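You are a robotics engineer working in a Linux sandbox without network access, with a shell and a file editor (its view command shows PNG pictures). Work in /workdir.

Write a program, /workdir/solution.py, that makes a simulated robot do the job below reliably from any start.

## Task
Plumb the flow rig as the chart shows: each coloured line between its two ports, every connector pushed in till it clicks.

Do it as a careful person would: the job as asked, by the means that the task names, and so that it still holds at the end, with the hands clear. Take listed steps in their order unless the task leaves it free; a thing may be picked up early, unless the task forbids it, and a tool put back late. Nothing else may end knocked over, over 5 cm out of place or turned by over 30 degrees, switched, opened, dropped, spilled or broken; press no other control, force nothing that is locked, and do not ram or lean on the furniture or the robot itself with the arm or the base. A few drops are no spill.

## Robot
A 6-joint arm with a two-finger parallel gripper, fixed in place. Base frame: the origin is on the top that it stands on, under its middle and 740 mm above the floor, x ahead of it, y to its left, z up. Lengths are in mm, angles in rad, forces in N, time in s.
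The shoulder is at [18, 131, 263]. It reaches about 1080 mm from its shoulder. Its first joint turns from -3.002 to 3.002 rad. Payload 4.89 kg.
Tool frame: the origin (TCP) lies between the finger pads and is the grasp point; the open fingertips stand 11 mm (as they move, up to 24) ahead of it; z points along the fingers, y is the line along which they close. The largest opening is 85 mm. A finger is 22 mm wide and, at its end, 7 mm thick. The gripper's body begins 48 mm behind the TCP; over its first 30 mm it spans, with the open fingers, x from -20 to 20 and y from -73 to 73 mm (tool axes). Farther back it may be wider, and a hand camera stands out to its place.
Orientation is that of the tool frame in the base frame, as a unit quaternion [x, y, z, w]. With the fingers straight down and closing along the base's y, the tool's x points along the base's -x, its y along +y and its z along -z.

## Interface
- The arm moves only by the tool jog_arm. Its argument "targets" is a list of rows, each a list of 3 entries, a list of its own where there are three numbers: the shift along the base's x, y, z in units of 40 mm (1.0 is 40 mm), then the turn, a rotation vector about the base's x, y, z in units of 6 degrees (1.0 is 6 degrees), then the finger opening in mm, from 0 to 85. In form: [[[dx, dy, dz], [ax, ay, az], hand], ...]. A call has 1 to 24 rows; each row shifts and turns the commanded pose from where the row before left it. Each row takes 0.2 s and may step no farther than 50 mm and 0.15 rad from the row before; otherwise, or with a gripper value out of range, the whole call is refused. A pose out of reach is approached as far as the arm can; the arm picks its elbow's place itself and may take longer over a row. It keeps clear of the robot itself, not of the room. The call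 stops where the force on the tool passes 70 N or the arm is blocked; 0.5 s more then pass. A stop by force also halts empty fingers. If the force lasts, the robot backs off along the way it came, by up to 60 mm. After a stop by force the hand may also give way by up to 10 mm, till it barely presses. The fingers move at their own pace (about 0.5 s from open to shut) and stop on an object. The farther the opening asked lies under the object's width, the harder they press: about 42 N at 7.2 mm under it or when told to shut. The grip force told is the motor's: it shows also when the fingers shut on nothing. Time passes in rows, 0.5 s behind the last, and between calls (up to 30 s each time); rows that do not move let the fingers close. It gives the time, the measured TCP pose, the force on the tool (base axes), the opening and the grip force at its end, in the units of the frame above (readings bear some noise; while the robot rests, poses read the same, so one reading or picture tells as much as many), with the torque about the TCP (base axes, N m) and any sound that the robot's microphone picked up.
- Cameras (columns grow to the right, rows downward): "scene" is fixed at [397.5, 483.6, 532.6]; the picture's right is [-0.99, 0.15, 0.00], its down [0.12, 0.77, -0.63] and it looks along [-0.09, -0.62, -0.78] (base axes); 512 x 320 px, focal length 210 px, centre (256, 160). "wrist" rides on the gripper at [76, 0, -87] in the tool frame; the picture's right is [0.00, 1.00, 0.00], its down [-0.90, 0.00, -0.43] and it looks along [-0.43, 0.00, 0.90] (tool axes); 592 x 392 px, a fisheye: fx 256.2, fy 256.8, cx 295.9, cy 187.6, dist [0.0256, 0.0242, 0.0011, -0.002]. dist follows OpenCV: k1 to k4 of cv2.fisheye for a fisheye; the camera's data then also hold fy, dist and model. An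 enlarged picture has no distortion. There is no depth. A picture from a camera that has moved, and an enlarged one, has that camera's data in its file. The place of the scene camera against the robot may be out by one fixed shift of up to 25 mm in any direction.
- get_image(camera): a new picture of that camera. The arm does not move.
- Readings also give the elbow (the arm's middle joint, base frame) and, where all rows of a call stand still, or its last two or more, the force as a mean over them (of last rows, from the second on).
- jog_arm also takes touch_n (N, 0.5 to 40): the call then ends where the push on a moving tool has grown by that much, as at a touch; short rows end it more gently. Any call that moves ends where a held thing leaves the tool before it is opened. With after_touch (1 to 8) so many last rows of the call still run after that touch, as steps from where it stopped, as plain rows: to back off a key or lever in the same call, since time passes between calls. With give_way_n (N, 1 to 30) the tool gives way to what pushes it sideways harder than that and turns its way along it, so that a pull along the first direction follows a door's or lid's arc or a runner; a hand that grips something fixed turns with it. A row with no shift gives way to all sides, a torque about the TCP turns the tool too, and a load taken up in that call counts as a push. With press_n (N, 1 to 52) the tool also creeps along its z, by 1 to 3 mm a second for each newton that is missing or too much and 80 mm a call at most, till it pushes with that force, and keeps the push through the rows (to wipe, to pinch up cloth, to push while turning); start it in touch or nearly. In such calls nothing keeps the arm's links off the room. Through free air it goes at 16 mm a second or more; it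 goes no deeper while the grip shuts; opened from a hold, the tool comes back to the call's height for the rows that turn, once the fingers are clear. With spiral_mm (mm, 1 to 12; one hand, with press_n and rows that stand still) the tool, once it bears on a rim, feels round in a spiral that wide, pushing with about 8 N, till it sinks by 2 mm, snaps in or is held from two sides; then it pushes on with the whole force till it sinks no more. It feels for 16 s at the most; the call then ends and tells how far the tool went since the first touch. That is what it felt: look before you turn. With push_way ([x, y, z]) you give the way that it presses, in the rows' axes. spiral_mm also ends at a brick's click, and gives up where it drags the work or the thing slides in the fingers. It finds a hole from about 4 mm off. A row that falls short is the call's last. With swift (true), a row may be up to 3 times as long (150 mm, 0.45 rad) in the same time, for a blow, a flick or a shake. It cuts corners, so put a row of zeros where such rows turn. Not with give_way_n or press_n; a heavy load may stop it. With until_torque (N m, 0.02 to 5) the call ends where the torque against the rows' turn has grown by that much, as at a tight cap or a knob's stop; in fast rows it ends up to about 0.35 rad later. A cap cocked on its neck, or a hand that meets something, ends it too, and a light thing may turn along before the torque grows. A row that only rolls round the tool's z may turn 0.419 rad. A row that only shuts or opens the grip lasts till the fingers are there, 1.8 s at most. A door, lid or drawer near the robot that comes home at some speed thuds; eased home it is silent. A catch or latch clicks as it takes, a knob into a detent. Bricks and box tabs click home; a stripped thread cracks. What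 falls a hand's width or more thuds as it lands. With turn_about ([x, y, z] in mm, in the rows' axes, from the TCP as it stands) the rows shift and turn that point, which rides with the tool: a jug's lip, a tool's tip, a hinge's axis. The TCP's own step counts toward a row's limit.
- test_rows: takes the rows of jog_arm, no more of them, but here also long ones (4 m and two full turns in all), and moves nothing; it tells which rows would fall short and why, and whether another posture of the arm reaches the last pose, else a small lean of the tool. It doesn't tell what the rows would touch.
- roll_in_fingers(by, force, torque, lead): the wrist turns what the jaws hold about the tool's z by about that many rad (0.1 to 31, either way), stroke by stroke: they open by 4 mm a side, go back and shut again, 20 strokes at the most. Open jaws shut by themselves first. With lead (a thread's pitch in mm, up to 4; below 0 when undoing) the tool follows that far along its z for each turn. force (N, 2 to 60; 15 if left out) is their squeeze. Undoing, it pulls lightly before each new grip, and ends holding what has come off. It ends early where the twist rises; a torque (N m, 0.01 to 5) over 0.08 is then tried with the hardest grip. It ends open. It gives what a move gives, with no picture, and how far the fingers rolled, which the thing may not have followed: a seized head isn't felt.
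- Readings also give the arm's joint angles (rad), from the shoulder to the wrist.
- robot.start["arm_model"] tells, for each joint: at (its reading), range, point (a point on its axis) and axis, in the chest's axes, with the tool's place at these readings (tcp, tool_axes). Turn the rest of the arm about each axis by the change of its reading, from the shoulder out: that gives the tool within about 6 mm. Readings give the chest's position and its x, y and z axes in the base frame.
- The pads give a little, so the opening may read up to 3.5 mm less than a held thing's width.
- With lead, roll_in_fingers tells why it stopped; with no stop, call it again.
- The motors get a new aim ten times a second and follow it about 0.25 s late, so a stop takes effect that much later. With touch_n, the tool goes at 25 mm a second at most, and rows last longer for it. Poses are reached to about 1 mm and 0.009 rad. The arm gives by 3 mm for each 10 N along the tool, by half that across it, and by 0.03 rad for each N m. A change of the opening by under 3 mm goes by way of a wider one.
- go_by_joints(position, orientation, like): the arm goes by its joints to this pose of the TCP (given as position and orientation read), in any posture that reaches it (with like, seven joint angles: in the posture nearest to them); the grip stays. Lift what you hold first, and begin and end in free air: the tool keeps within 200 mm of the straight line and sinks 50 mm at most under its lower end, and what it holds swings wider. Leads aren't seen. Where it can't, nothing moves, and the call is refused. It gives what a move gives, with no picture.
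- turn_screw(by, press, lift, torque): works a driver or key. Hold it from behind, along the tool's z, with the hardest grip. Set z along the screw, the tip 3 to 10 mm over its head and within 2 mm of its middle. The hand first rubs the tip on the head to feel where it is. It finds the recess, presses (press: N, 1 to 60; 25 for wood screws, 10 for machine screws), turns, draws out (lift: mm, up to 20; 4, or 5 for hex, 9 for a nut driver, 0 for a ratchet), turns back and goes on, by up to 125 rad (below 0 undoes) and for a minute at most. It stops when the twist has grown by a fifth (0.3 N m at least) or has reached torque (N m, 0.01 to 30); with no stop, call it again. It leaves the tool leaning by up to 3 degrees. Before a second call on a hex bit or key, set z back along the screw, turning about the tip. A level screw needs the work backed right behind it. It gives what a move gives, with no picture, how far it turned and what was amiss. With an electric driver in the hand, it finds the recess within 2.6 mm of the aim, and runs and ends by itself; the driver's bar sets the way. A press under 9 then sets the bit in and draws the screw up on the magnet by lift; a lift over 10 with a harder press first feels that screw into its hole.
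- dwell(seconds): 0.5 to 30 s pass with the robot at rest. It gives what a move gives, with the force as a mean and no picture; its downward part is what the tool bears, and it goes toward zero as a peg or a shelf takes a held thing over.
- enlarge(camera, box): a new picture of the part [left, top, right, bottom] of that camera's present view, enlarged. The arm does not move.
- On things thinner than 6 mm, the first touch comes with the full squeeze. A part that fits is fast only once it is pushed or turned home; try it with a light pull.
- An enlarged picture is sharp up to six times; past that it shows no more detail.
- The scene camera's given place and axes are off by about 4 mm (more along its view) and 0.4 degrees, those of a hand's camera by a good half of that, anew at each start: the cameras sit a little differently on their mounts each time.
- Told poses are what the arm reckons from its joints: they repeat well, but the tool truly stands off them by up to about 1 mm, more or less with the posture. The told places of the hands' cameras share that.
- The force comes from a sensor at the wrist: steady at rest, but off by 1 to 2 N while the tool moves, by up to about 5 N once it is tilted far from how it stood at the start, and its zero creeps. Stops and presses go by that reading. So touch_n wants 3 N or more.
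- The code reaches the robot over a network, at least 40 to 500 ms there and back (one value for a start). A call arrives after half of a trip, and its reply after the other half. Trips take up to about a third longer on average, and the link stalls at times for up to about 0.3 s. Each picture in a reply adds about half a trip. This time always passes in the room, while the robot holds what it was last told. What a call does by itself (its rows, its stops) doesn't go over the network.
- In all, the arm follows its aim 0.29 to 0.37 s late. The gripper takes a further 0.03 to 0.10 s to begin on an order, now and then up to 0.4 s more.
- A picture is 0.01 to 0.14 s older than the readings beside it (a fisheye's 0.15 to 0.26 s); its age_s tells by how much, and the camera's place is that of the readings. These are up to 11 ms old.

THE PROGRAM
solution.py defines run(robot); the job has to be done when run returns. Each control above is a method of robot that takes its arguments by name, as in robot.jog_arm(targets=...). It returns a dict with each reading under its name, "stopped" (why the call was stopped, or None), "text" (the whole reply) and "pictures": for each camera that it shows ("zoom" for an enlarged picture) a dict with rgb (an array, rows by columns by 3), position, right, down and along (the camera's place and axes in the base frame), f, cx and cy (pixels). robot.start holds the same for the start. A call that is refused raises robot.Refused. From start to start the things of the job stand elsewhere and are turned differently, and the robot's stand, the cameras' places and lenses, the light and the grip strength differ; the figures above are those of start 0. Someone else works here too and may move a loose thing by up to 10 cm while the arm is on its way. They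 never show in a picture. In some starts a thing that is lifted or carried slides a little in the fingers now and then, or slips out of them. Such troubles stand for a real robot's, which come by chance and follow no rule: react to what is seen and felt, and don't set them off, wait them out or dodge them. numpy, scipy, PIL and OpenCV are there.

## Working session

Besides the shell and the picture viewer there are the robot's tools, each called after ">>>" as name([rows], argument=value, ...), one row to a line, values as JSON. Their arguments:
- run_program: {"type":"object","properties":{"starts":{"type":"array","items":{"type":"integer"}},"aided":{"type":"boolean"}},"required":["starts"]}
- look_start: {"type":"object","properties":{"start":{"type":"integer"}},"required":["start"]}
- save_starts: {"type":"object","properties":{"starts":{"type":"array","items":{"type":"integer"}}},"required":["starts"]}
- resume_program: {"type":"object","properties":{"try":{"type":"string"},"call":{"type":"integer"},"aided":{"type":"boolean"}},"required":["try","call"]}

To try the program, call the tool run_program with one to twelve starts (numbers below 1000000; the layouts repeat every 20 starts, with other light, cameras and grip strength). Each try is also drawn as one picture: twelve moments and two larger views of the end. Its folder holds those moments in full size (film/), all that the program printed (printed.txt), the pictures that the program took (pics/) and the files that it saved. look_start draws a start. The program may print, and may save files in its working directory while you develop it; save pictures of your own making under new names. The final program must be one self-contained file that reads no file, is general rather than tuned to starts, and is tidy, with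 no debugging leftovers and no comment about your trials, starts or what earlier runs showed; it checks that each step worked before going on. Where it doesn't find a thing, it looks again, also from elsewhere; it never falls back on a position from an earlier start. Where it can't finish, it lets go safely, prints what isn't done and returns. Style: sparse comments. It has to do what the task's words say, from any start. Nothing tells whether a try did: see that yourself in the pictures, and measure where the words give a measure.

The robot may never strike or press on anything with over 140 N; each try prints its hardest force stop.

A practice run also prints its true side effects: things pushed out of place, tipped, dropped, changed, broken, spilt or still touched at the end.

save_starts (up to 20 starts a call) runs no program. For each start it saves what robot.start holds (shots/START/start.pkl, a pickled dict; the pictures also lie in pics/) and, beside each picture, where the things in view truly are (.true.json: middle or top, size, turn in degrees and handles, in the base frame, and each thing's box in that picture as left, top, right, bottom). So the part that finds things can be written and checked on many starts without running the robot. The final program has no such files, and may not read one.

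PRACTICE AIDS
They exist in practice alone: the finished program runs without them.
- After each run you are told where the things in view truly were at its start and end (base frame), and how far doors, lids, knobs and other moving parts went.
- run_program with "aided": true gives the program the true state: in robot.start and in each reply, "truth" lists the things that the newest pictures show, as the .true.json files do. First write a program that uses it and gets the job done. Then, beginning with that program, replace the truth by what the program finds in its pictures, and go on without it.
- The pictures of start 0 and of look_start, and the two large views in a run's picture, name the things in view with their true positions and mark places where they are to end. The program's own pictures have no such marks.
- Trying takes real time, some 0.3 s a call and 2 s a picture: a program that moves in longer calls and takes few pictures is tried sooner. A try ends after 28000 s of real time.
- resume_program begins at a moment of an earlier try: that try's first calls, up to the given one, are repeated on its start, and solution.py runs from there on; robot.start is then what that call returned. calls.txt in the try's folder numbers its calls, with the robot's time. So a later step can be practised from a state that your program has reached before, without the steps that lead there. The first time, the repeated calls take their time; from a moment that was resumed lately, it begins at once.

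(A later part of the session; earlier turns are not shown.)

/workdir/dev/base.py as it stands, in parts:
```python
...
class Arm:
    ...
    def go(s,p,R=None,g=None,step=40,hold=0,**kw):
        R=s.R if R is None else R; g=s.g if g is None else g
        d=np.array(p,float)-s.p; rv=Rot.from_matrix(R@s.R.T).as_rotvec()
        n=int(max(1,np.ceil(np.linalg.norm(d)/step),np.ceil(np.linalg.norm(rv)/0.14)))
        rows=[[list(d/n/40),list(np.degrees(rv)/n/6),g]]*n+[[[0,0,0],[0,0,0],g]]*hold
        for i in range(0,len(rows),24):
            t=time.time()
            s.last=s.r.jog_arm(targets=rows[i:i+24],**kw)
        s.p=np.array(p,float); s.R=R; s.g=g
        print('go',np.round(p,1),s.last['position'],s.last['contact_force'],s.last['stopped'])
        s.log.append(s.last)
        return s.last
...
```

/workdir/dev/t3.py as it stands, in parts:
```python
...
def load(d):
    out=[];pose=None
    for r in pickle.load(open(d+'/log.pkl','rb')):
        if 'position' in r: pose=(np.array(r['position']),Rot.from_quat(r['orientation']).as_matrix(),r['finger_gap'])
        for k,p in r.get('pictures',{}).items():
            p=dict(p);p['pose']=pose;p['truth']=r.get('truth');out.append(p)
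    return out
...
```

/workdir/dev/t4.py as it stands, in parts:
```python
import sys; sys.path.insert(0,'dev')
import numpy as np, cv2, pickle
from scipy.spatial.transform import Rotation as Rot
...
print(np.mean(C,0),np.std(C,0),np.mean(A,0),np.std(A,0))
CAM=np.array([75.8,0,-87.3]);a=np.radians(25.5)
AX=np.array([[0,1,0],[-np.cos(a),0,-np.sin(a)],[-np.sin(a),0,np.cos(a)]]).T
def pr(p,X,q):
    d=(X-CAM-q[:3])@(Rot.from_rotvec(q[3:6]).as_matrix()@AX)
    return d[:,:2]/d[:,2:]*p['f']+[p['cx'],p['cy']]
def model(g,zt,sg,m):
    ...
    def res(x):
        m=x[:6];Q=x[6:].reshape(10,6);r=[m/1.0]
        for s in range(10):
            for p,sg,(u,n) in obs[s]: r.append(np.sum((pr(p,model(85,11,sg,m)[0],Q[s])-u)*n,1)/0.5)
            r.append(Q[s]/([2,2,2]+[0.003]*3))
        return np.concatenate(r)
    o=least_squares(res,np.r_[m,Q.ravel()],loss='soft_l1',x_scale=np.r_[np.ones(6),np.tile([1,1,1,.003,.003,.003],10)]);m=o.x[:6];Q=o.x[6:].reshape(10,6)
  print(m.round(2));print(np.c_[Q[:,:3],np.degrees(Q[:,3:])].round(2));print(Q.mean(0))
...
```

```bash
cd /workdir; python3 - <<'E'
s=open('dev/t4.py').read()
s=s.replace("zt-30)","zt-18)").replace("CAM=np.array([75.8,0,-87.3])","CAM=np.array([75.6,0,-87.4])")
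s=s.replace("r.append(np.sum((pr(p,model(85,11,sg,m)[0],Q[s])-u)*n,1)/0.5)","e=np.sum((pr(p,model(85,11,sg,m)[0],Q[s])-u)*n,1)/0.7;r.append(e/(1+e*e/4)**0.25)").replace("loss='soft_l1',","")
s=s.replace("import numpy as np,","import numpy as np; np.set_printoptions(suppress=True,linewidth=200); import")
open('dev/t4.py','w').write(s)
E
time python3 dev/t4.py
```

```text
[ 75.60332558  -0.06796771 -87.38942998] [0.31101615 0.26074769 0.23279908] [-0.43030016  0.00046261  0.90269219] [0.00083    0.001444   0.00040499]
[-2.8   0.15  0.13  0.38  0.38  0.01]
[[ 0.36 -1.3  -3.77 -0.06 -0.06 -0.08]
 [ 2.45  1.8  -1.68  0.02 -0.01 -0.04]
 [-0.25 -1.49 -2.82 -0.02 -0.04 -0.01]
 [ 1.74 -0.56 -2.14  0.17  0.01 -0.19]
 [-1.67  0.76  3.08  0.   -0.04  0.01]
 [ 0.37 -1.61  1.42 -0.04  0.07  0.02]
 [-0.09  0.38  3.4  -0.04  0.17  0.11]
 [-0.04 -0.32 -0.35 -0.17  0.08  0.05]
 [-4.4   0.45  3.51 -0.07 -0.05  0.03]
 [ 1.63 -1.78  0.65 -0.03 -0.02 -0.23]]
[ 0.01098478 -0.36849869  0.12984781 -0.00040345  0.00017906 -0.00055694]
[ 0.1 -0.1 -0.1 -0.1 -0.2 -0.1  0.2  0.   0.1  0.   0.   0.   0.   0.   0.1  0.  -0.1 -0.  -0.  -0.1 -0.  -0.  -0.  -0.  -0.  -0.  -0.  -0.  -0.  -0.  -0.5  1.5  0.3 -0.6  0.2 -0.  -0.  -0.  -0.1
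 -0.1  0.1 -0.  -0.1 -0.1 -0.1 -0.1  0.   0.   0.   0.   0.   0.   0.  -0.   0.   0.   0.   0.   0.   0.   0.  -0.   0.   0.  -0.7  1.   0.4 -0.6] [0.07 0.07 0.06 0.09 0.13 0.09 0.09 0.1  0.05 0.14]
real	0m20.901s
user	0m25.482s
sys	0m0.292s
```

```bash
cd /workdir; cat > dev/t5.py <<'E'
import sys; sys.path.insert(0,'dev')
import numpy as np, cv2, pickle
np.set_printoptions(suppress=True,linewidth=200)
from scipy.spatial.transform import Rotation as Rot
from t3 import load
from t2 import proj,rect
a=np.radians(25.5);AX=np.array([[0,1,0],[-np.cos(a),0,-np.sin(a)],[-np.sin(a),0,np.cos(a)]]).T
m,Q=pickle.load(open('dev/q.pkl','rb'))
def corr(p,q):
    p=dict(p);Rc=np.c_[p['right'],p['down'],p['along']];Rt=Rc@AX.T
    p['position']=p['position']+Rt@q[:3];Rc=Rt@Rot.from_rotvec(q[3:]).as_matrix()@AX
    p['right'],p['down'],p['along']=Rc.T;return p
def rings(p):
    g=cv2.cvtColor(p['rgb'],cv2.COLOR_RGB2GRAY).astype(np.float32)
    bg=cv2.morphologyEx(cv2.GaussianBlur(g,(0,0),1),cv2.MORPH_CLOSE,np.ones((25,25),np.uint8));rel=g/(bg+1)
    m=(rel<0.82).astype(np.uint8)
    cs,h=cv2.findContours(m,cv2.RETR_TREE,cv2.CHAIN_APPROX_NONE)
    out=[]
    for i,c in enumerate(cs):
        k=h[0][i][2]
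        if k<0 or len(c)<20: continue
        k2=h[0][k][2]
        if k2<0 or len(cs[k])<20: continue
        e=cv2.fitEllipse(c)
        if abs(cv2.contourArea(c)/(np.pi/4*e[1][0]*e[1][1])-1)>0.05: continue
        mk=np.zeros(g.shape,np.uint8);cv2.ellipse(mk,(e[0],(e[1][0]*.55,e[1][1]*.55),e[2]),1,-1)
        M=cv2.moments(np.clip(0.85-rel,0,.4)*mk)
        if M['m00']==0: continue
        out.append((M['m10']/M['m00'],M['m01']/M['m00'],max(e[1])))
    return out
def ray(p,u,v):
    d=p['right']*(u-p['cx'])/p['f']+p['down']*(v-p['cy'])/p['f']+p['along']; return d/np.linalg.norm(d)
for s in range(10):
    P=[corr(p,Q[s]) for p in load(f'runs/009_start{s}')]
    obs=[]
    for i in (9,11,12,13):
        p=P[i]
        for r in rings(p):
            d=ray(p,r[0],r[1]); o=p['position']; obs.append((o+d*(44.5-o[2])/d[2],o,d))
    groups=[]
    for o in obs:
        for g in groups:
            if np.linalg.norm(g[0][0]-o[0])<18: g.append(o);break
        else: groups.append([o])
    X=[]
    for g in groups:
        if len(g)<2: X.append(np.r_[g[0][0][:2],np.nan]);continue
        A=sum(np.eye(3)-np.outer(o[2],o[2]) for o in g); b=sum((np.eye(3)-np.outer(o[2],o[2]))@o[1] for o in g)
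        X.append(np.linalg.solve(A,b))
    X=np.array(X);c=X[:,:2].mean(0);u=np.linalg.svd(X[:,:2]-c)[2][0];u*=np.sign(u[0]);n=np.array([-u[1],u[0]]);X=X[np.argsort(X[:,:2]@u)]
    print(s,X[0,:2].round(),np.degrees(np.arctan2(u[1],u[0])).round(1),'u',((X[:,:2]-X[0,:2])@u).round(1),'v',((X[:,:2]-c)@n).round(1),'z',X[:,2].round(1))
    T=[t for t in P[3]['truth'] if 'luer' in t['name']]
    print('     ',[(t['name'][0],int((t['centre'][:2]-X[0,:2])@u),int((t['centre'][:2]-c)@n)) for t in T])
E
python3 dev/t5.py
```

```text
0 [ 475. -138.] -0.0 u [  0.  104.9 154.9 249.9 299.9 349.9 445.  494.8] v [ 0.5 -0.2 -0.2 -0.  -0.1 -0.2 -0.2  0.5] z [ nan 44.1 44.1 44.3 44.2 44.2 44.1  nan]
      [('b', 299, 86), ('b', 257, 104), ('r', 102, 83), ('r', 63, 62), ('y', 394, 60), ('y', 349, 62), ('g', 194, 89), ('g', 152, 103)]
1 [ 475. -138.] 0.0 u [  0.  104.6 154.8 250.  299.9 349.9 445.1 494.5] v [ 2.8  0.4  0.6 -8.3  0.8  0.8  0.2  2.6] z [ nan 44.  44.  40.2 44.1 44.  43.7  nan]
      [('b', 336, 81), ('b', 301, 108), ('r', 100, 86), ('r', 54, 88), ('y', 487, 43), ('y', 444, 53), ('g', 199, 90), ('g', 163, 65)]
2 [ 82. 233.] 45.0 u [  0.  106.1 156.1 251.1 301.1 351.1 446.3 497.4] v [-2.3  1.2  1.  -0.1  1.   0.9  0.4 -2.2] z [ nan 45.9 45.8 45.3 45.8 45.7 45.4  nan]
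      [('b', 378, 73), ('b', 333, 72), ('r', 103, 94), ('r', 67, 117), ('y', 453, 154), ('y', 412, 141), ('g', 236, 112), ('g', 200, 138)]
3 [ 475. -139.] 0.1 u [  0.  105.1 155.2 250.2 300.3 350.3 444.9 495.4] v [ 0.4 -0.1  0.3 -0.9 -0.4  0.1  1.6 -0.8] z [ nan 44.3 44.5 44.1 44.3 44.5 45.1  nan]
      [('b', 389, 99), ('b', 347, 86), ('r', 38, 60), ('r', -3, 47), ('y', 488, 100), ('y', 445, 109), ('g', 231, 85), ('g', 188, 74)]
4 [ 82. 235.] 45.1 u [  0.  105.9 155.9 251.1 301.1 351.1 446.1 497. ] v [-0.8  1.2  1.1 -3.9  1.3  1.3  1.1 -1.3] z [ nan 45.3 45.4 43.4 45.5 45.7 45.8  nan]
      [('b', 333, 69), ('b', 290, 77), ('r', 115, 146), ('r', 76, 127), ('y', 427, 161), ('y', 383, 160), ('g', 203, 126), ('g', 161, 112)]
5 [ 82. 234.] 45.0 u [  0.  105.8 155.7 250.8 300.7 350.8 446.2 497. ] v [-1.3  0.7  0.8 -1.1  1.   1.  -0.1 -1.1] z [ nan 45.3 45.3 44.4 45.2 45.1 44.8  nan]
      [('b', 314, 72), ('b', 270, 67), ('r', 139, 179), ('r', 95, 172), ('y', 485, 69), ('y', 444, 52), ('g', 203, 65), ('g', 162, 48)]
6 [ 475. -140.] -0.1 u [  0.  105.3 155.4 250.4 300.6 350.8 446.  496.5] v [-0.5 -0.2  0.   1.4 -0.2  0.   0.1 -0.7] z [ nan 44.6 44.7 45.3 44.6 44.6 44.6  nan]
      [('b', 316, 68), ('b', 272, 67), ('r', 90, 140), ('r', 55, 153), ('y', 425, 86), ('y', 384, 70), ('g', 196, 97), ('g', 156, 90)]
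7 [ 80. 237.] 45.1 u [  0.  105.2 155.2 250.2 300.2 350.2 445.3 494.9] v [-0.3  0.3  0.2  0.  -0.1 -0.1 -0.8  0.7] z [ nan 44.8 44.6 44.5 44.4 44.3 43.8  nan]
      [('b', 358, 79), ('b', 308, 46), ('r', 37, 40), ('r', 0, 63), ('y', 499, 119), ('y', 459, 102), ('g', 238, 75), ('g', 197, 98)]
8 [ 80. 238.] 44.9 u [  0.  105.  155.  249.9 300.  350.  445.2 495.2] v [ 0.  -0.3 -0.1  0.7 -0.1  0.  -0.5  0.3] z [ nan 44.4 44.5 44.7 44.4 44.4 44.   nan]
      [('b', 333, 71), ('b', 291, 58), ('r', 122, 107), ('r', 85, 115), ('y', 442, 79), ('y', 401, 65), ('g', 242, 111), ('g', 202, 106)]
9 [ 80. 236.] 45.1 u [  0.  105.  154.9 250.1 300.  350.1 445.5 494.3] v [ 0.9  1.1  0.7 -4.1  0.1 -0.3 -1.5  3.1] z [ nan 44.2 44.  41.8 43.6 43.4 42.9  nan]
      [('b', 358, 124), ('b', 318, 106), ('r', 122, 41), ('r', 79, 47), ('y', 521, 55), ('y', 480, 72), ('g', 262, 151), ('g', 219, 141)]
```

```bash
cd /workdir; cat > dev/t6.py <<'E'
import sys; sys.path.insert(0,'dev')
import numpy as np, cv2, pickle
from t3 import load
W=500;out=[]
for s in range(10):
    P=load(f'runs/009_start{s}')
    im=np.zeros((W,W,3),np.uint8)
    for i in (6,7,8):
        rgb=cv2.GaussianBlur(P[i]['rgb'],(0,0),1).astype(np.float32)
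        w=np.median(rgb[:100].reshape(-1,3),0); 
        if i==6: print(s,w)
        r=(rgb/w).reshape(-1,3);r=r[(r.max(1)>0.35)]
        a=np.log((r[:,0]+.03)/(r[:,1]+.03));b=np.log((r[:,2]+.03)/(r[:,1]+.03))
        x=np.clip((a*130+W/2).astype(int),0,W-1);y=np.clip((W/2-b*130).astype(int),0,W-1)
        im[y,x]=np.clip(r*200,0,255)
    for i in (9,11,12,13):
        rgb=cv2.GaussianBlur(P[i]['rgb'],(0,0),.7).astype(np.float32)[:215]
        w=np.median(rgb.reshape(-1,3),0)
        r=(rgb/w).reshape(-1,3);r=r[(r.max(1)>0.35)]
        a=np.log((r[:,0]+.03)/(r[:,1]+.03));b=np.log((r[:,2]+.03)/(r[:,1]+.03))
        x=np.clip((a*130+W/2).astype(int),0,W-1);y=np.clip((W/2-b*130).astype(int),0,W-1)
        im[y,x]=np.clip(r*200,0,255)
    for k in range(-3,4):
        im[W//2+k*65,::4]=128;im[::4,W//2+k*65]=128
    out.append(cv2.resize(im,(380,380),interpolation=cv2.INTER_AREA))
cv2.imwrite('dev/a.png',np.vstack([np.hstack(out[:5]),np.hstack(out[5:])])[:,:,::-1])
E
python3 dev/t6.py
```

```text
0 [212. 195. 175.]
1 [176. 167. 143.]
2 [176. 167. 146.]
3 [212. 203. 172.]
4 [176. 165. 141.]
5 [150. 146. 130.]
6 [242. 226. 201.]
7 [178. 166. 139.]
8 [175. 165. 142.]
9 [192. 183. 161.]
```

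View /workdir/dev/a.png

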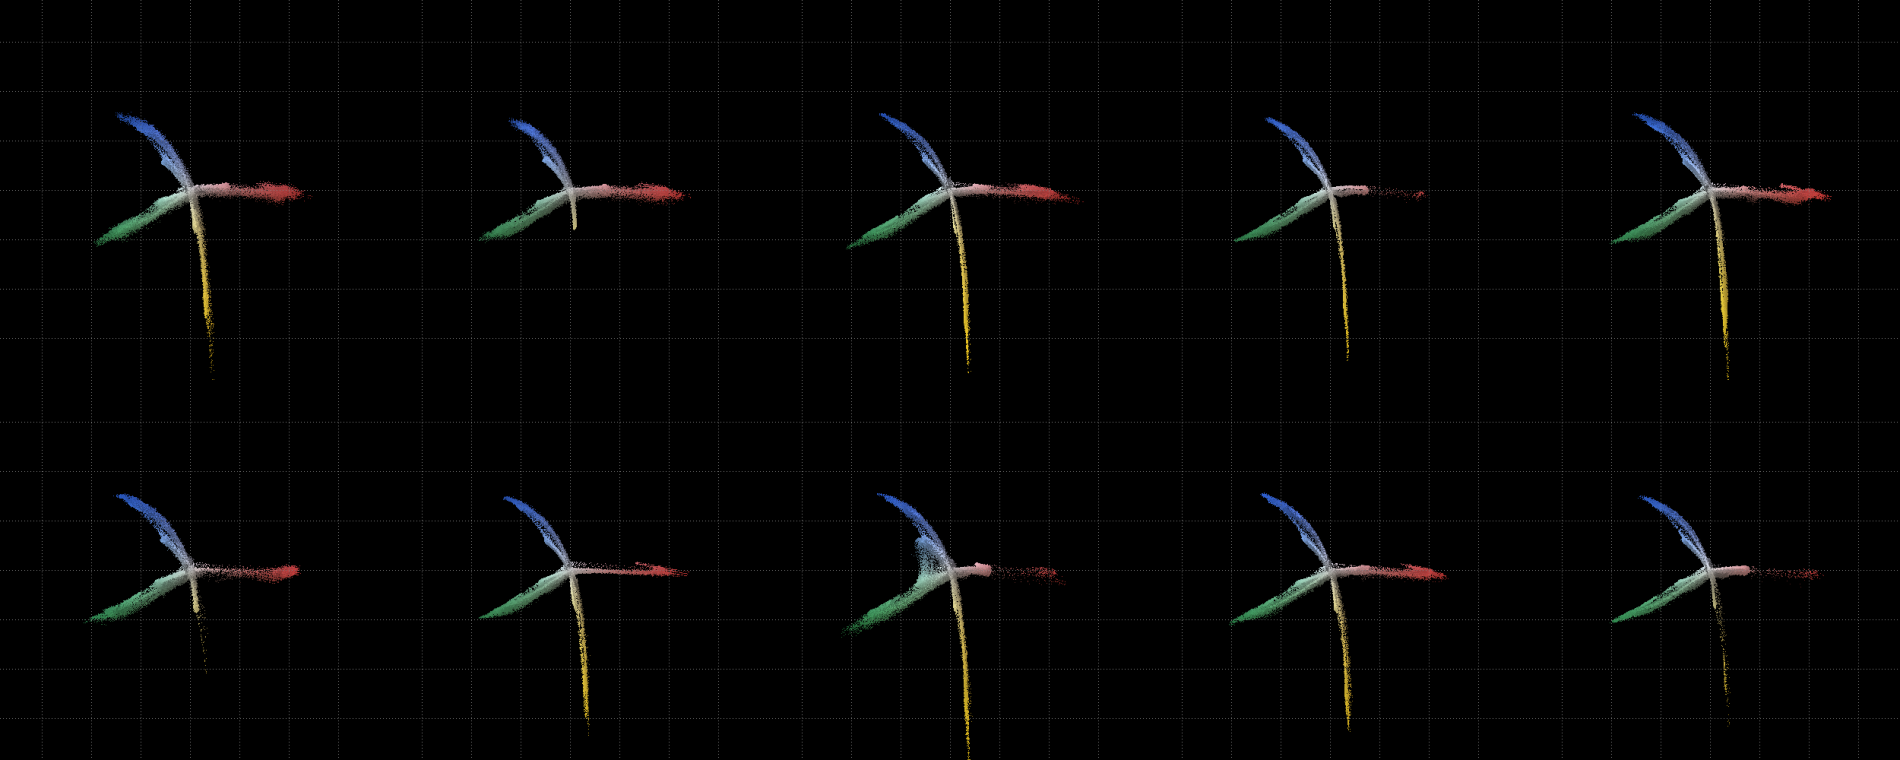

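```bash
cd /workdir; mkdir -p src; cat > src/a_geo.py <<'E'
"""Plumbs the flow rig: reads the chart, then clicks each connector into its port."""
import cv2
import numpy as np
from scipy.ndimage import map_coordinates
from scipy.spatial.transform import Rotation

EX, EY, EZ = np.eye(3)

# The hand, in the tool frame.
CAMERA_AT = np.array([75.6, 0.0, -87.4])
CAMERA_AXES = np.array([[0, 1, 0], [-0.9026, 0, -0.4305], [-0.4305, 0, 0.9026]]).T
PAD_HALF, TIP_OPEN, TIP_SHUT = 11.0, 11.0, 24.0

# A connector, measured along its axis from the front of its coloured body.
BODY_R, BODY_LEN, BOOT_LEN, NOSE_LEN, TUBE_R = 6.0, 24.0, 8.0, 9.0, 2.0
RING_RADII = (8.0, 8.75)
HUES = {"red": 0.0, "blue": 127.0, "green": 208.0, "yellow": 277.0}


class Trouble(Exception):
    """A step did not work."""


def unit(v):
    v = np.asarray(v, float)
    return v / (np.linalg.norm(v, axis=-1, keepdims=True) + 1e-12)


def turn(rotvec):
    return Rotation.from_rotvec(rotvec).as_matrix()


def rotvec(matrix):
    return Rotation.from_matrix(matrix).as_rotvec()


def wrap(angle):
    return (angle + np.pi) % (2 * np.pi) - np.pi


def axes_along(direction):
    """Axes whose x is the direction and whose y is level."""
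    x = unit(direction)
    y = unit(np.cross(EZ, x))
    return np.column_stack([x, y, np.cross(x, y)])


def hand_axes(forward, tilt=0.0, roll=0.0):
    """Fingers down, the camera behind them, the fingertips leaning forward by tilt."""
    return axes_along(forward) @ turn(EX * roll) @ turn(EY * (np.pi - tilt))


def heading(axes):
    return np.arctan2(axes[1, 1], axes[0, 1])


class View:
    """A picture and the camera that took it."""

    def __init__(self, picture, frame, mount):
        self.rgb = picture["rgb"].astype(np.float32)
        self.f, self.centre = picture["f"], np.array([picture["cx"], picture["cy"]])
        told = np.column_stack([picture[k] for k in ("right", "down", "along")])
        axes = turn(rotvec(frame[1].T @ told @ CAMERA_AXES.T))
        at = (np.asarray(picture["position"]) - frame[0]) @ frame[1] - axes @ CAMERA_AT
        self.tool = at, axes
        self.eye, self.axes = at + axes @ mount[0], axes @ mount[1]
        grey = self.rgb.mean(2)
        self.white = np.median(self.rgb[grey >= np.median(grey)], axis=0)

    def project(self, points):
        d = (points - self.eye) @ self.axes
        return self.centre + self.f * d[..., :2] / np.maximum(d[..., 2:], 1e-3)

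    def ray(self, pixels):
        d = (np.asarray(pixels, float) - self.centre) / self.f
        return unit(np.concatenate([d, np.ones_like(d[..., :1])], -1) @ self.axes.T)

    def scale(self, point):
        return self.f / ((point - self.eye) @ self.axes[:, 2])

    def shows(self, pixels, margin=1):
        high, wide = self.rgb.shape[:2]
        x, y = pixels[..., 0], pixels[..., 1]
        return (x > margin) & (y > margin) & (x < wide - 1 - margin) & (y < high - 1 - margin)

    def resample(self, points):
        """White-balanced colours at a grid of points, and where the picture has them."""
        pixels = self.project(points).astype(np.float32)
        return cv2.remap(self.rgb / self.white.astype(np.float32), pixels, None, cv2.INTER_LINEAR), self.shows(pixels)

    def darkness(self):
        return 1 - (self.rgb / self.white).mean(2)

    def colourfulness(self, colour):
        r, g, b = np.moveaxis(self.rgb / self.white, 2, 0)
        return {"red": r - (g + b) / 2, "green": g - 0.7 * r - 0.3 * b,
                "blue": b - 0.7 * r - 0.3 * g, "yellow": (r + g) / 2 - b}[colour]


def tints(balanced):
    """For each line colour, how strongly each pixel has it: 0.3 on a tube, 0.8 or more on a connector."""
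    log = np.log(balanced + 0.03)
    a, b = log[..., 0] - log[..., 1], log[..., 2] - log[..., 1]
    strength = np.hypot(a, b) * (balanced.max(-1) > 0.2)
    hue = np.arctan2(b, a)
    return {c: strength * (abs(wrap(hue - np.radians(h))) < 0.42) for c, h in HUES.items()}


def edge_offsets(signal, pixels, normals, reach):
    """How far along each normal the signal falls most steeply, and how steeply."""
    steps = np.arange(-reach - 0.5, reach + 0.6, 0.5)
    spots = pixels[:, None] + normals[:, None] * steps[:, None]
    fall = -np.diff(map_coordinates(signal, [spots[..., 1], spots[..., 0]], order=1, mode="nearest"), axis=1) * 2
    steps = (steps[1:] + steps[:-1]) / 2
    best = (fall * (1 - 0.5 * (steps / (reach + 1)) ** 2)).argmax(1)
    peak = fall[np.arange(len(best)), best]
    mass = np.clip(fall - 0.5 * peak[:, None], 0, None) * (abs(steps - steps[best, None]) < 3)
    return (mass * steps).sum(1) / (mass.sum(1) + 1e-9), peak


def best_shift(signal, pixels, normals, reach):
    """The shift of a whole outline that lays it on the most edges."""
    down, right = np.gradient(cv2.GaussianBlur(signal, (0, 0), max(1.0, reach / 30)))
    steps = np.linspace(-reach, reach, 61)
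    shifts = np.stack(np.meshgrid(steps, steps), -1).reshape(-1, 2)
    spots = np.clip(np.round(pixels[:, None] + shifts).astype(int), 0, np.array(signal.shape[::-1]) - 1)
    fall = -right[spots[..., 1], spots[..., 0]] * normals[:, :1] - down[spots[..., 1], spots[..., 0]] * normals[:, 1:]
    return shifts[(np.sign(fall) * np.sqrt(abs(fall))).sum(0).argmax()]


def track(pose, spread, views, signals, outline, search, reaches):
    """Moves a rigid model till its outline lies on falling edges of the signals.

    Returns its pose and the share of the outline that fits. search and reaches are in mm;
    spread is how uncertain the given pose is, along and about its own axes.
    """
    signals = [cv2.GaussianBlur(s.astype(np.float32), (0, 0), 0.8) for s in signals]
    spread, x = np.asarray(spread, float), np.zeros(6)

    def place(x):
        return pose[0] + pose[1] @ (x * spread)[:3], pose[1] @ turn((x * spread)[3:])

    def misfit(x):
        at, axes = place(x)
        return np.concatenate([np.sum((v.project(at + m @ axes.T) - p) * n, 1) for v, m, p, n in marks])

    for stage, reach in enumerate(reaches):
        at, axes = place(x)
        marks, peaks = [], []
        for view, signal in zip(views, signals):
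            model, normals = outline(view, at, axes)
            pixels = view.project(at + model @ axes.T)
            keep = view.shows(pixels, 3)
            if keep.sum() < 6:
                continue
            model, normals, pixels = model[keep], normals[keep], pixels[keep]
            scale = view.scale(at + axes @ model.mean(0))
            if stage == 0 and search:
                pixels = pixels + best_shift(signal, pixels, normals, search * scale)
            offsets, peak = edge_offsets(signal, pixels, normals, max(2.0, reach * scale))
            marks.append((view, model, pixels + normals * offsets[:, None], normals))
            peaks.append(peak)
        if not marks:
            return pose, 0.0
        peaks = np.concatenate(peaks)
        clear = np.clip(peaks / max(np.percentile(peaks, 70), 0.02), 0, 1) ** 2
        for give in ((30, 8, 2, 1) if stage < len(reaches) - 2 else (2, 1, 0.6)):
            miss = misfit(x)
            slope = np.column_stack([(misfit(x + 1e-3 * e) - miss) / 1e-3 for e in np.eye(6)])
            weight = clear / (1 + (miss / give) ** 2)
            x = x - np.linalg.solve(slope.T @ (slope * weight[:, None]) + np.eye(6), slope.T @ (miss * weight) + x)
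    return place(x), float(np.mean((abs(misfit(x)) < 1.2) & (clear > 0.03)))


def image_normals(view, points, tangents, outward):
    pixels = view.project(points)
    along = view.project(points + 0.1 * tangents) - pixels
    normals = unit(along[:, ::-1] * [-1, 1])
    return normals * np.sign(np.sum(normals * (view.project(points + 0.1 * outward) - pixels), 1))[:, None]


def finger_outline(view, at, axes):
    """Edges of the open fingers against the bench, from the camera's place on the hand."""
    edges = [((11, 44.3, TIP_OPEN - 2.8), (11, 48, TIP_OPEN - 2.8), EZ, 6),
             ((7, 42.65, TIP_OPEN), (-5, 42.65, TIP_OPEN), -EY, 10),
             ((-11, 42.9, TIP_OPEN - 6), (-11, 42.9, TIP_OPEN - 18), -EY, 12)]
    side = np.array([1, np.sign(view.rgb.shape[1] / 2 - view.centre[0]), 1])
    model = np.vstack([np.linspace(a, b, n) for a, b, _, n in edges]) * side - CAMERA_AT
    tangents = np.vstack([np.tile(unit(np.subtract(b, a)), (n, 1)) for a, b, _, n in edges]) * side
    outward = np.vstack([np.tile(o, (n, 1)) for _, _, o, n in edges]) * side
    return model, image_normals(view, at + model @ axes.T, tangents @ axes.T, outward @ axes.T)


def ring_outline(view, at, axes, half_width=np.inf):
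    """Both edges of the ring printed round a port, whose face is the model's xz plane."""
    angles = np.arange(0, 2 * np.pi, 0.13)
    radial = np.column_stack([np.cos(angles), 0 * angles, np.sin(angles)])
    model = np.vstack([radial * r for r in RING_RADII])
    outward = np.vstack([-radial, radial]) @ axes.T
    points = at + model @ axes.T
    normals = image_normals(view, points, np.cross(outward, axes[:, 1]), outward)
    keep = abs((points - view.tool[0]) @ view.tool[1][:, 1]) < half_width
    return model[keep], normals[keep]


def circle(along, radius, angles):
    return np.column_stack([np.full(len(angles), along), radius * np.cos(angles), radius * np.sin(angles)])


def connector_outline(view, at, axes):
    """The silhouette of a connector's body, and the edge between its boot and its tube."""
    angles = np.arange(0, 2 * np.pi, 0.1)
    rims = np.vstack([circle(0, BODY_R, angles), circle(1 - BODY_LEN, BODY_R, angles),
                      circle(-BODY_LEN, BODY_R - 1, angles)])
    pixels = view.project(at + rims @ axes.T)
    hull = cv2.convexHull(pixels.astype(np.float32), returnPoints=False)[:, 0]
    hull = np.append(hull, hull[0])
    run = np.append(0, np.cumsum(np.linalg.norm(np.diff(pixels[hull], axis=0), axis=1)))
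    stops = np.linspace(0, run[-1], 80, endpoint=False)
    model = np.column_stack([np.interp(stops, run, rims[hull, k]) for k in range(3)])
    points = view.project(at + model @ axes.T)
    normals = unit((np.roll(points, 1, 0) - np.roll(points, -1, 0))[:, ::-1] * [-1, 1])
    normals *= np.sign(np.sum(normals * (points - points.mean(0)), 1))[:, None]
    eye = (view.eye - at) @ axes
    across = unit(np.cross(EX, eye))
    keep = (model[:, 0] > -BODY_LEN / 2) | (abs(model @ across) > 4.4)
    boot = circle(-BODY_LEN - BOOT_LEN, TUBE_R + 0.1, np.arctan2(eye[2], eye[1]) + np.linspace(-0.6, 0.6, 5))
    back = unit(view.project(at - 40 * axes[:, 0]) - view.project(at))
    return np.vstack([model[keep], boot]), np.vstack([normals[keep], np.tile(back, (len(boot), 1))])


class Arm:
    """Moves and looks in a frame of our choosing."""

    def __init__(self, robot):
        self.robot, self.reading, self.model = robot, robot.start, robot.start["arm_model"]
        self.chest = np.array(robot.start["chest position"]), np.array(robot.start["chest axes"]).T
        self.lens = robot.start["pictures"]["wrist"]
        self.frame = np.zeros(3), np.eye(3)
        self.mount = CAMERA_AT, CAMERA_AXES
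        self.grip = 85.0

    @property
    def at(self):
        return (np.array(self.reading["position"]) - self.frame[0]) @ self.frame[1]

    @property
    def axes(self):
        return self.frame[1].T @ Rotation.from_quat(self.reading["orientation"]).as_matrix()

    @property
    def force(self):
        return np.array(self.reading.get("mean force", self.reading["contact_force"])) @ self.frame[1]

    @property
    def gap(self):
        return self.reading["finger_gap"]

    def reframe(self, at, axes):
        self.frame = self.frame[0] + self.frame[1] @ at, self.frame[1] @ axes

    def joints_for(self, at, axes):
        """Joint angles for a pose in the arm's present posture, or None if that is out of easy reach."""
        chest_at, chest_axes = self.chest
        goal = (self.frame[0] + self.frame[1] @ at - chest_at) @ chest_axes
        goal_axes = chest_axes.T @ self.frame[1] @ axes
        m = self.model
        q = np.array(m["at"])
        shoulder, tcp = np.array(m["point"][0]), np.array(m["tcp"])
        swing = wrap(np.arctan2(*(goal - shoulder)[1::-1]) - np.arctan2(*(tcp - shoulder)[1::-1]))
        q[0] += swing
        q[-1] += wrap(swing - heading(goal_axes) + heading(np.array(m["tool_axes"]).T))
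        for _ in range(40):
            spin, shift, pivots, hinges = np.eye(3), np.zeros(3), [], []
            for point, axis, change in zip(np.array(m["point"]), np.array(m["axis"]), q - m["at"]):
                pivots.append(spin @ point + shift)
                hinges.append(spin @ axis)
                spin = spin @ turn(axis * change)
                shift = pivots[-1] - spin @ point
            tip = spin @ tcp + shift
            miss = np.append((goal - tip) / 300, rotvec(goal_axes @ (spin @ np.array(m["tool_axes"]).T).T))
            if np.linalg.norm(miss) < 1e-3:
                q[-1] = wrap(q[-1])
                low, high = np.array(m["range"]).T
                inside = np.all((low == high) | ((q > low + 0.04) & (q < high - 0.04)))
                return q if inside and q[3] > 0.22 else None
            slope = np.vstack([np.cross(hinges, tip - np.array(pivots)).T / 300, np.transpose(hinges)])
            step = slope.T @ np.linalg.solve(slope @ slope.T + 1e-4 * np.eye(6), miss)
            q += step / max(1.0, abs(step).max() / 0.3)
        return None

    def jog(self, steps, **options):
        """Runs (shift, turn) steps; returns the reason if they were stopped."""
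        rows = [[list(self.frame[1] @ shift / 40), list(np.degrees(self.frame[1] @ spin) / 6), self.grip]
                for shift, spin in steps]
        calls = int(np.ceil(len(rows) / 24))
        for k in range(calls):
            part = rows[k * len(rows) // calls:(k + 1) * len(rows) // calls]
            self.reading = self.robot.jog_arm(targets=part, **options)
            if self.reading["stopped"]:
                break
        return self.reading["stopped"]

    def nudge(self, shift, rows=1, rest=2, **options):
        still = np.zeros(3)
        return self.jog([(np.asarray(shift, float) / rows, still)] * rows + [(still, still)] * rest, **options)

    def set_grip(self, opening):
        self.grip = float(opening)
        self.nudge(np.zeros(3))

    def move(self, *stops, axes=None, pace=45.0, grip=None):
        """Goes through places, or (place, axes) pairs, turning the way that the wrist allows."""
        self.grip = self.grip if grip is None else float(grip)
        at, now, wrist = self.at, self.axes, self.reading["joint angles"][-1]
        steps = []
        for stop in stops:
            goal, goal_axes = stop if isinstance(stop, tuple) else (stop, now if axes is None else axes)
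            goal = np.asarray(goal, float)
            yaw = wrap(heading(goal_axes) - heading(now))
            joints = self.joints_for(goal, goal_axes)
            if joints is not None:
                yaw += 2 * np.pi * np.round((wrist - joints[-1] - yaw) / (2 * np.pi))
                wrist = joints[-1]
            lean = rotvec(turn(-yaw * EZ) @ goal_axes @ now.T)
            count = int(np.ceil(max(np.linalg.norm(goal - at) / pace, np.hypot(yaw, np.linalg.norm(lean)) / 0.13, 1)))
            spins = [turn(EZ * yaw * s) @ turn(lean * s) for s in np.linspace(0, 1, count + 1)]
            steps += [((goal - at) / count, rotvec(b @ a.T)) for a, b in zip(spins, spins[1:])]
            at, now = goal, goal_axes
        stopped = self.jog(steps + [(np.zeros(3), np.zeros(3))] * 2)
        if stopped or np.linalg.norm(self.at - at) > 12:
            raise Trouble(f"the arm did not get to its goal ({stopped})")

    def tile(self, box):
        picture = self.robot.enlarge(camera="wrist", box=[int(round(b)) for b in box])["pictures"]["zoom"]
        return View(picture, self.frame, self.mount)

    def look_at(self, point, radius):
        """An enlarged picture of a ball round the point."""
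        d = ((point - self.at) @ self.axes - self.mount[0]) @ self.mount[1]
        angle = np.arctan2(np.hypot(d[0], d[1]), d[2])
        bent = angle * (1 + sum(k * angle ** (2 * i + 2) for i, k in enumerate(self.lens["dist"])))
        middle = np.array([self.lens["cx"], self.lens["cy"]]) + self.lens["f"] * bent * unit(d[:2])
        half = np.clip(self.lens["f"] * radius / np.linalg.norm(d), 48, 190)
        middle = np.clip(middle, half, np.array(self.lens["rgb"].shape[1::-1]) - half)
        return self.tile([*(middle - half), *(middle + half)])

    def calibrate(self):
        """Finds from the open fingers how the camera sits on its mount."""
        self.mount = CAMERA_AT, CAMERA_AXES
        views = [self.look_at(self.at + self.axes @ [0, side * 45, 0], 24) for side in (-1, 1)]
        at, axes = views[0].tool
        (seen_at, seen_axes), fit = track((at + axes @ CAMERA_AT, axes), [3, 3, 3, 0.004, 0.004, 0.004], views,
                                          [v.darkness() for v in views], finger_outline, 7, (0.7, 0.5, 0.3, 0.3))
        back = seen_axes.T @ axes
        shift = seen_axes.T @ (at + axes @ CAMERA_AT - seen_at)
        if fit < 0.8 or np.linalg.norm(shift) > 12:
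            return False
        self.mount = CAMERA_AT + shift, back @ CAMERA_AXES
        return True
E
cat > src/b_see.py <<'E'


class Connector:
    """at is the middle of its body's front; the nose points along the x of axes."""

    def __init__(self, colour, at, axes, score=1.0):
        self.colour, self.at, self.axes, self.score = colour, at, axes, score

    @property
    def nose(self):
        return self.axes[:, 0]

    @property
    def middle(self):
        return self.at - self.nose * BODY_LEN / 2

    def refined(self, views, spread, search):
        (at, axes), fit = track((self.at, self.axes), spread, views, [v.colourfulness(self.colour) for v in views],
                                connector_outline, search, (2.5, 1.5, 1.0, 0.5, 0.35))
        return Connector(self.colour, at, axes_along(axes[:, 0]), fit)


def disc(diameter):
    size = int(round(diameter)) | 1
    return cv2.getStructuringElement(cv2.MORPH_ELLIPSE, (size, size))


class BenchMap:
    """What the views show at a height over the bench, at a pixel a millimetre."""

    def __init__(self, views, low, high, height=5.0):
        self.views, self.low = views, np.array(low, float)
        x, y = np.meshgrid(np.arange(low[0], high[0]), np.arange(low[1], high[1]))
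        self.points = np.dstack([x, y, np.full(x.shape, height)]).astype(np.float32)
        self.image, sharpest = np.ones(x.shape + (3,), np.float32), np.zeros(x.shape)
        for view in views:
            colours, shown = view.resample(self.points)
            detail = shown * view.f * (view.eye[2] / np.linalg.norm(self.points - view.eye, axis=2)) ** 2
            detail *= np.where(cv2.erode((colours.max(2) > 0.3).astype(np.uint8), disc(3)), 1, 0.01)
            better = detail > sharpest
            self.image[better], sharpest[better] = colours[better], detail[better]
        self.seen = sharpest > 0
        self.tints = tints(cv2.GaussianBlur(self.image, (0, 0), 0.6))

    def sample(self, layer, points, outside=0.0):
        cells = points[..., :2] - self.low
        return map_coordinates(layer, [cells[..., 1], cells[..., 0]], order=1, cval=outside)

    def lines(self, without=None):
        return sum((t > 0.2) for c, t in self.tints.items() if c != without).astype(np.float32).clip(0, 1)

    def connectors(self, colour, where=True):
        """Connectors of a colour, the clearest first."""
        tint = self.tints[colour] * where
        solid = np.clip((tint - 0.45) / 0.25, 0, 1).astype(np.float32)
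        pale = np.clip((tint - 0.12) / 0.1, 0, 1).astype(np.float32)
        crossed = self.lines(without=colour)
        body = np.array([(s, w) for s in np.arange(-10, 11, 2.5) for w in (-4, 0, 4)])
        boot = np.array([(s, w) for s in (-15, -17, -19) for w in (-1, 1)])
        tube = np.array([(s, 0) for s in (-23, -26, -29)])
        around = np.array([(s, w) for s in (-9, -3, 3, 9) for w in (-9.5, 9.5)] + [(17, -4), (17, 0), (17, 4), (20, 0)]
                          + [(-20, -6), (-20, 6), (-28, 0)])
        angles = np.arange(0, 2 * np.pi, np.pi / 18)
        spins = np.array([[np.cos(angles), np.sin(angles)], [-np.sin(angles), np.cos(angles)]]).transpose(2, 0, 1)
        shifts = np.stack(np.meshgrid(*[np.arange(-10, 11, 2.0)] * 2), -1).reshape(-1, 1, 1, 2)
        cores = cv2.morphologyEx((solid > 0.5).astype(np.uint8), cv2.MORPH_OPEN, disc(5))
        count, labels, stats, _ = cv2.connectedComponentsWithStats(cores)
        filled, found = np.maximum(solid, 0.6 * crossed), []
        for k in np.argsort(-stats[:, 4]):
            if k == 0 or not 45 < stats[k, 4] < 1300:
                continue
            left = np.argwhere(labels == k)[:, ::-1] + self.low
            for _ in range(2):
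                seed = left[np.linalg.norm(left - left.mean(0), axis=1).argmin()]

                def mean(layer, shape):
                    return self.sample(layer, seed + shifts + shape @ spins).mean(-1)

                score = (0.55 * (mean(solid, body) + mean(filled, body)) / 2 + 0.3 * mean(filled, boot)
                         + 0.15 * mean(np.maximum(pale, 0.6 * crossed), tube) - 0.8 * mean(solid, around))
                i, j = np.unravel_index(score.argmax(), score.shape)
                middle, nose = np.append(seed + shifts[i, 0, 0], BODY_R), np.append(spins[j, 0], 0)
                found.append(Connector(colour, middle + nose * BODY_LEN / 2, axes_along(nose), score[i, j]))
                left = left[np.any(abs((left - middle[:2]) @ spins[j].T + [4, 0]) > [20, 9], axis=1)]
                if len(left) < 90:
                    break
        kept = []
        for c in sorted(found, key=lambda c: -c.score):
            if c.score > 0.5 and all(np.linalg.norm(c.middle - k.middle) > 11 for k in kept):
                kept.append(c)
        return kept


def ring_guesses(view):
    """Where the rings with a hole in the middle are, by their size in the picture."""
    grey = view.rgb.mean(2)
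    shade = grey / (cv2.morphologyEx(cv2.GaussianBlur(grey, (0, 0), 1), cv2.MORPH_CLOSE, np.ones((25, 25))) + 1)
    contours, tree = cv2.findContours((shade < 0.84).astype(np.uint8), cv2.RETR_TREE, cv2.CHAIN_APPROX_NONE)
    guesses = []
    for contour, (_, _, child, _) in zip(contours, tree[0] if contours else []):
        if len(contour) < 40 or child < 0 or tree[0][child][2] < 0 or len(contours[child]) < 30:
            continue
        middle, size, _ = cv2.fitEllipse(contour)
        if abs(cv2.contourArea(contour) / (np.pi / 4 * size[0] * size[1]) - 1) > 0.06:
            continue
        if shade[int(round(middle[1])), int(round(middle[0]))] > 0.7:
            continue
        ray = view.ray(middle)
        rims = [cv2.convexHull(c)[:, 0] for c in (contour, contours[child])]
        widths = [np.arccos((view.ray(r) @ view.ray(r).T).min()) for r in rims]
        guesses.append(view.eye + ray * 2 * sum(RING_RADII) / sum(widths))
    return guesses


def ports_in(views):
    """The ports that at least two of the views show from different places."""
    sightings = []
    for view in views:
        for guess in ring_guesses(view):
            ray = unit(guess - view.eye)
            sightings.append((guess, view.eye, ray, np.eye(3) - np.outer(ray, ray)))
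    pairs = []
    for i, a in enumerate(sightings):
        for b in sightings[:i]:
            if a[2] @ b[2] < 0.985:
                point = np.linalg.solve(a[3] + b[3], a[3] @ a[1] + b[3] @ b[1])
                slack = max(np.linalg.norm(point - s[0]) / np.linalg.norm(point - s[1]) for s in (a, b))
                if slack < 0.06 and np.linalg.norm(a[3] @ (point - a[1])) < 1.5:
                    pairs.append(point)
    ports = []
    while pairs:
        near = np.linalg.norm(np.array(pairs) - pairs[0], axis=1) < 20
        ports.append(np.median(np.array(pairs)[near], axis=0))
        pairs = [p for p, n in zip(pairs, near) if not n]
    return np.array(ports).reshape(-1, 3)


def chart_dots(view, above):
    """The chart's port dots along the rig's x, as (place, colour); None unless they form a full row."""
    high, wide = view.rgb.shape[:2]
    rays = view.ray(np.dstack(np.meshgrid(np.arange(wide), np.arange(high))))
    over_rig = (rays[..., 1] < -0.2) & (view.eye[2] - rays[..., 2] * (view.eye[1] + 45) / rays[..., 1].clip(None, -0.2) > above)
    dots = []
    for colour, tint in tints(cv2.GaussianBlur(view.rgb, (0, 0), 0.7) / view.white).items():
        ink = ((tint > 0.55) & over_rig).astype(np.uint8)
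        count, labels, stats, _ = cv2.connectedComponentsWithStats(ink)
        depth = cv2.distanceTransform(ink, cv2.DIST_L2, 5)
        for k in range(1, count):
            own = depth * (labels == k)
            if stats[k, 4] < 60 or own.max() > 0.04 * view.f or stats[k, 4] < 6 * own.max() ** 2:
                own *= 0
            depth[labels == k] = own[labels == k]
        for _ in range(2):
            y, x = np.unravel_index(depth.argmax(), depth.shape)
            dots.append((x, y, depth[y, x], colour))
            cv2.circle(depth, (int(x), int(y)), int(3 * depth[y, x]) + 2, 0, -1)
    spots, sizes = np.array([d[:2] for d in dots], float), np.array([d[2] for d in dots])
    off_row = abs((spots - spots.mean(0)) @ np.linalg.svd(spots - spots.mean(0))[2][1])
    if sizes.min() < max(2.5, 0.55 * sizes.max()) or off_row.max() > sizes.mean():
        return None
    rays = view.ray(spots)
    return sorted(zip(rays[:, 0] / -rays[:, 1], [d[3] for d in dots]))


def grouping(places):
    """Which gaps in a row of ports lie between modules."""
    gaps = np.diff(places)
    return list(gaps > 1.4 * gaps.min())
E
cat > src/c_rig.py <<'E'


SAFE_HEIGHT = 460.0
RIG_TOP = 175.0


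def wide_look(arm):
    """Three enlarged pictures of all that the camera sees past the fingers."""
    return [arm.tile([left, 0, left + 230, 230]) for left in (10, 181, 352)]


def find_lines(arm):
    """Looks round from high up for the loose lines; the frame is put on them, its y toward their tails."""
    start = arm.at
    arm.move([*start[:2], max(start[2], SAFE_HEIGHT)], grip=85)
    for swing in (0, 0.6, -0.6, 1.2, -1.2):
        out = turn(EZ * swing) @ unit(start * [1, 1, 0])
        spot = out * (420 if swing else np.hypot(*start[:2])) + EZ * SAFE_HEIGHT
        for tilt in (0.12, -0.3):
            if arm.joints_for(spot, hand_axes(out, tilt)) is None:
                continue
            arm.move(spot, axes=hand_axes(out, tilt))
            bench = BenchMap(wide_look(arm), spot[:2] - 760, spot[:2] + 760)
            seen = [c for colour in HUES for c in bench.connectors(colour) if c.score > 0.65]
            groups = [[b for b in seen if np.linalg.norm(a.at - b.at) < 450 and a.nose @ b.nose > 0.3] for a in seen]
            group = max(groups, key=len, default=[])
            if len(group) >= 4 and len({c.colour for c in group}) >= 3:
                ahead = unit(sum(c.nose for c in group))
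                arm.reframe(np.mean([c.at for c in group], 0) * [1, 1, 0], axes_along(np.cross(EZ, ahead)))
                return
    raise Trouble("the lines were not found")


def calibrate_camera(arm):
    for place in ([0, 90, 200], [-70, 60, 170], [60, 130, 170]):
        arm.move(place, axes=hand_axes(-EY), grip=85)
        if arm.calibrate():
            return
    raise Trouble("the fingers were not seen clearly")


def find_ports(arm):
    """Returns the ports in their order; the frame is put at the foot of the first, its y out of their faces."""
    views = []
    for x, y, z in ((-110, 30, 180), (90, 30, 180), (-10, 0, 200), (-220, 20, 170), (170, 10, 190), (0, 100, 220)):
        axes = hand_axes(-EY, 0.7)
        if arm.joints_for(np.array([x, y, z]), axes) is None:
            continue
        arm.move([x, y, z], axes=axes)
        views += [arm.tile([left, 50, left + 170, 220]) for left in (70, 164, 258, 352)]
        ports = ports_in(views)
        if len(ports) < 2 * len(HUES):
            continue
        along = np.linalg.svd(ports[:, :2] - ports[:, :2].mean(0))[2][0]
        axes = axes_along(np.append(along * np.sign(along[0]), 0))
        local = ports @ axes
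        if len(ports) == 2 * len(HUES) and abs(local - np.median(local, 0))[:, 1:].max() < 4:
            origin = np.array([local[:, 0].min(), np.median(local[:, 1]), 0])
            arm.reframe(axes @ origin, axes)
            return [np.array([x, 0, np.median(local[:, 2])]) for x in np.sort(local[:, 0]) - origin[0]]
    raise Trouble("the row of ports was not found")


def read_chart(arm, ports):
    """The line colour of each port."""
    middle = (ports[0][0] + ports[-1][0]) / 2
    for x, y, z in ((0, 70, 400), (-70, 40, 380), (70, 110, 420), (-20, 160, 400)):
        arm.move([middle + x, y, z], axes=hand_axes(-EY, 0.85))
        dots = chart_dots(arm.tile([140, 20, 452, 260]), RIG_TOP)
        if dots and grouping([d[0] for d in dots]) == grouping([p[0] for p in ports]):
            return [d[1] for d in dots]
    raise Trouble("the chart could not be read")
E
cat > dev/x_survey.py <<'E'

def run(robot):
    import time,pickle
    np.set_printoptions(suppress=True,precision=1,linewidth=200)
    arm=Arm(robot);t=time.process_time()
    find_lines(arm); print('lines',arm.frame[0],np.degrees(heading(arm.frame[1]))-90,time.process_time()-t)
    arm.move([0,90,SAFE_HEIGHT],axes=hand_axes(-EY))
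    calibrate_camera(arm); print('mount',arm.mount[0]-CAMERA_AT,np.degrees(rotvec(arm.mount[1]@CAMERA_AXES.T))*10)
    ports=find_ports(arm); print('rig',arm.frame[0],round(np.degrees(heading(arm.frame[1]))-90,2),np.array(ports)[:,0],ports[0][2].round(2))
    print(read_chart(arm,ports),time.process_time()-t)
    pickle.dump((arm.frame,arm.mount,ports),open('state.pkl','wb'))
E
cat > dev/mk.sh <<'E'
#!/bin/bash
cd /workdir; cat src/*.py > dev/lib.py; cat src/*.py $@ > solution.py; python3 -c "import ast;ast.parse(open('solution.py').read())"
E
chmod +x dev/mk.sh; dev/mk.sh dev/x_survey.py
cat > dev/t7.py <<'E'
import sys; sys.path.insert(0,'dev')
from lib import *
import pickle,time
np.set_printoptions(suppress=True,precision=2,linewidth=200)
from t3 import load
m,Q=pickle.load(open('dev/q.pkl','rb'))
class R: pass
for s in range(10):
    log=pickle.load(open(f'runs/009_start{s}/log.pkl','rb'));P=load(f'runs/009_start{s}')
    r=R();r.start=log[0];arm=Arm(r)
    it=iter([P[6],P[7]]);arm.look_at=lambda *a:View(next(it),arm.frame,arm.mount)
    t=time.time();ok=arm.calibrate()
    print(s,ok,arm.mount[0]-CAMERA_AT-Q[s,:3],round(time.time()-t,2),end=' ')
    e=[]
    for l in log:
        if 'joint angles' in l:
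            q=arm.joints_for(np.array(l['position']),Rotation.from_quat(l['orientation']).as_matrix()); e.append(-1 if q is None else abs(q-l['joint angles']).max())
    print(np.max(e).round(3),np.min(e).round(3),end=' ')
    V=[View(P[i],arm.frame,arm.mount) for i in (9,11,12,13)]
    print(len(ports_in(V)),end=' ')
    t=time.time();b=BenchMap([View(P[5],arm.frame,arm.mount)],P[5]['position'][:2]-500,P[5]['position'][:2]+500)
    print([np.round([k.score for k in b.connectors(c)],2) for c in HUES],round(time.time()-t,2))
E
python3 dev/t7.py
```

```text
0 True [ 0.02  0.08 -0.  ] 0.11 0.003 0.001 6 [array([0.98, 0.95], dtype=float32), array([0.81, 0.78], dtype=float32), array([0.9 , 0.85], dtype=float32), array([1.  , 0.96], dtype=float32)] 0.69
1 True [ 0.    0.   -0.01] 0.09 0.003 0.001 5 [array([0.92, 0.92], dtype=float32), array([0.73, 0.72], dtype=float32), array([0.78, 0.75], dtype=float32), array([0.96, 0.94], dtype=float32)] 0.77
2 True [ 0.03  0.02 -0.02] 0.09 0.002 0.001 5 [array([0.98, 0.95], dtype=float32), array([0.91, 0.85], dtype=float32), array([0.81, 0.78], dtype=float32), array([0.99, 0.99], dtype=float32)] 0.69
3 True [0.13 0.08 0.07] 0.09 0.004 0.001 6 [array([0.96, 0.94], dtype=float32), array([0.89, 0.83], dtype=float32), array([0.82, 0.8 ], dtype=float32), array([0.97, 0.97], dtype=float32)] 0.69
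4 True [-0.1  -0.12 -0.09] 0.09 0.002 0.001 5 [array([0.97, 0.93], dtype=float32), array([0.82, 0.8 ], dtype=float32), array([0.89, 0.88], dtype=float32), array([0.97, 0.97], dtype=float32)] 0.68
5 True [0.12 0.07 0.1 ] 0.09 0.002 0.001 5 [array([0.97, 0.97], dtype=float32), array([0.95, 0.92], dtype=float32), array([0.89, 0.86], dtype=float32), array([0.99, 0.99], dtype=float32)] 0.67
6 True [ 0.18 -0.12  0.1 ] 0.09 0.003 0.001 5 [array([0.96, 0.88], dtype=float32), array([0.81, 0.79], dtype=float32), array([0.84, 0.76], dtype=float32), array([0.98, 0.97], dtype=float32)] 0.72
7 True [0.27 0.05 0.13] 0.09 0.003 0.001 5 [array([0.99, 0.98], dtype=float32), array([0.85, 0.82], dtype=float32), array([0.87, 0.86], dtype=float32), array([0.99, 0.99], dtype=float32)] 0.67
8 True [ 0.02  0.02 -0.03] 0.09 0.003 0.001 5 [array([0.94, 0.93], dtype=float32), array([0.84, 0.82], dtype=float32), array([0.78, 0.76], dtype=float32), array([0.97, 0.96], dtype=float32)] 0.67
9 True [-0.    0.32 -0.1 ] 0.09 0.002 0.001 5 [array([0.93, 0.9 ], dtype=float32), array([0.86, 0.86], dtype=float32), array([0.84, 0.82], dtype=float32), array([0.94, 0.93], dtype=float32)] 0.67/workdir/dev/lib.py:488: RuntimeWarning: divide by zero encountered in scalar divide
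  slack = max(np.linalg.norm(point - s[0]) / np.linalg.norm(point - s[1]) for s in (a, b))
```

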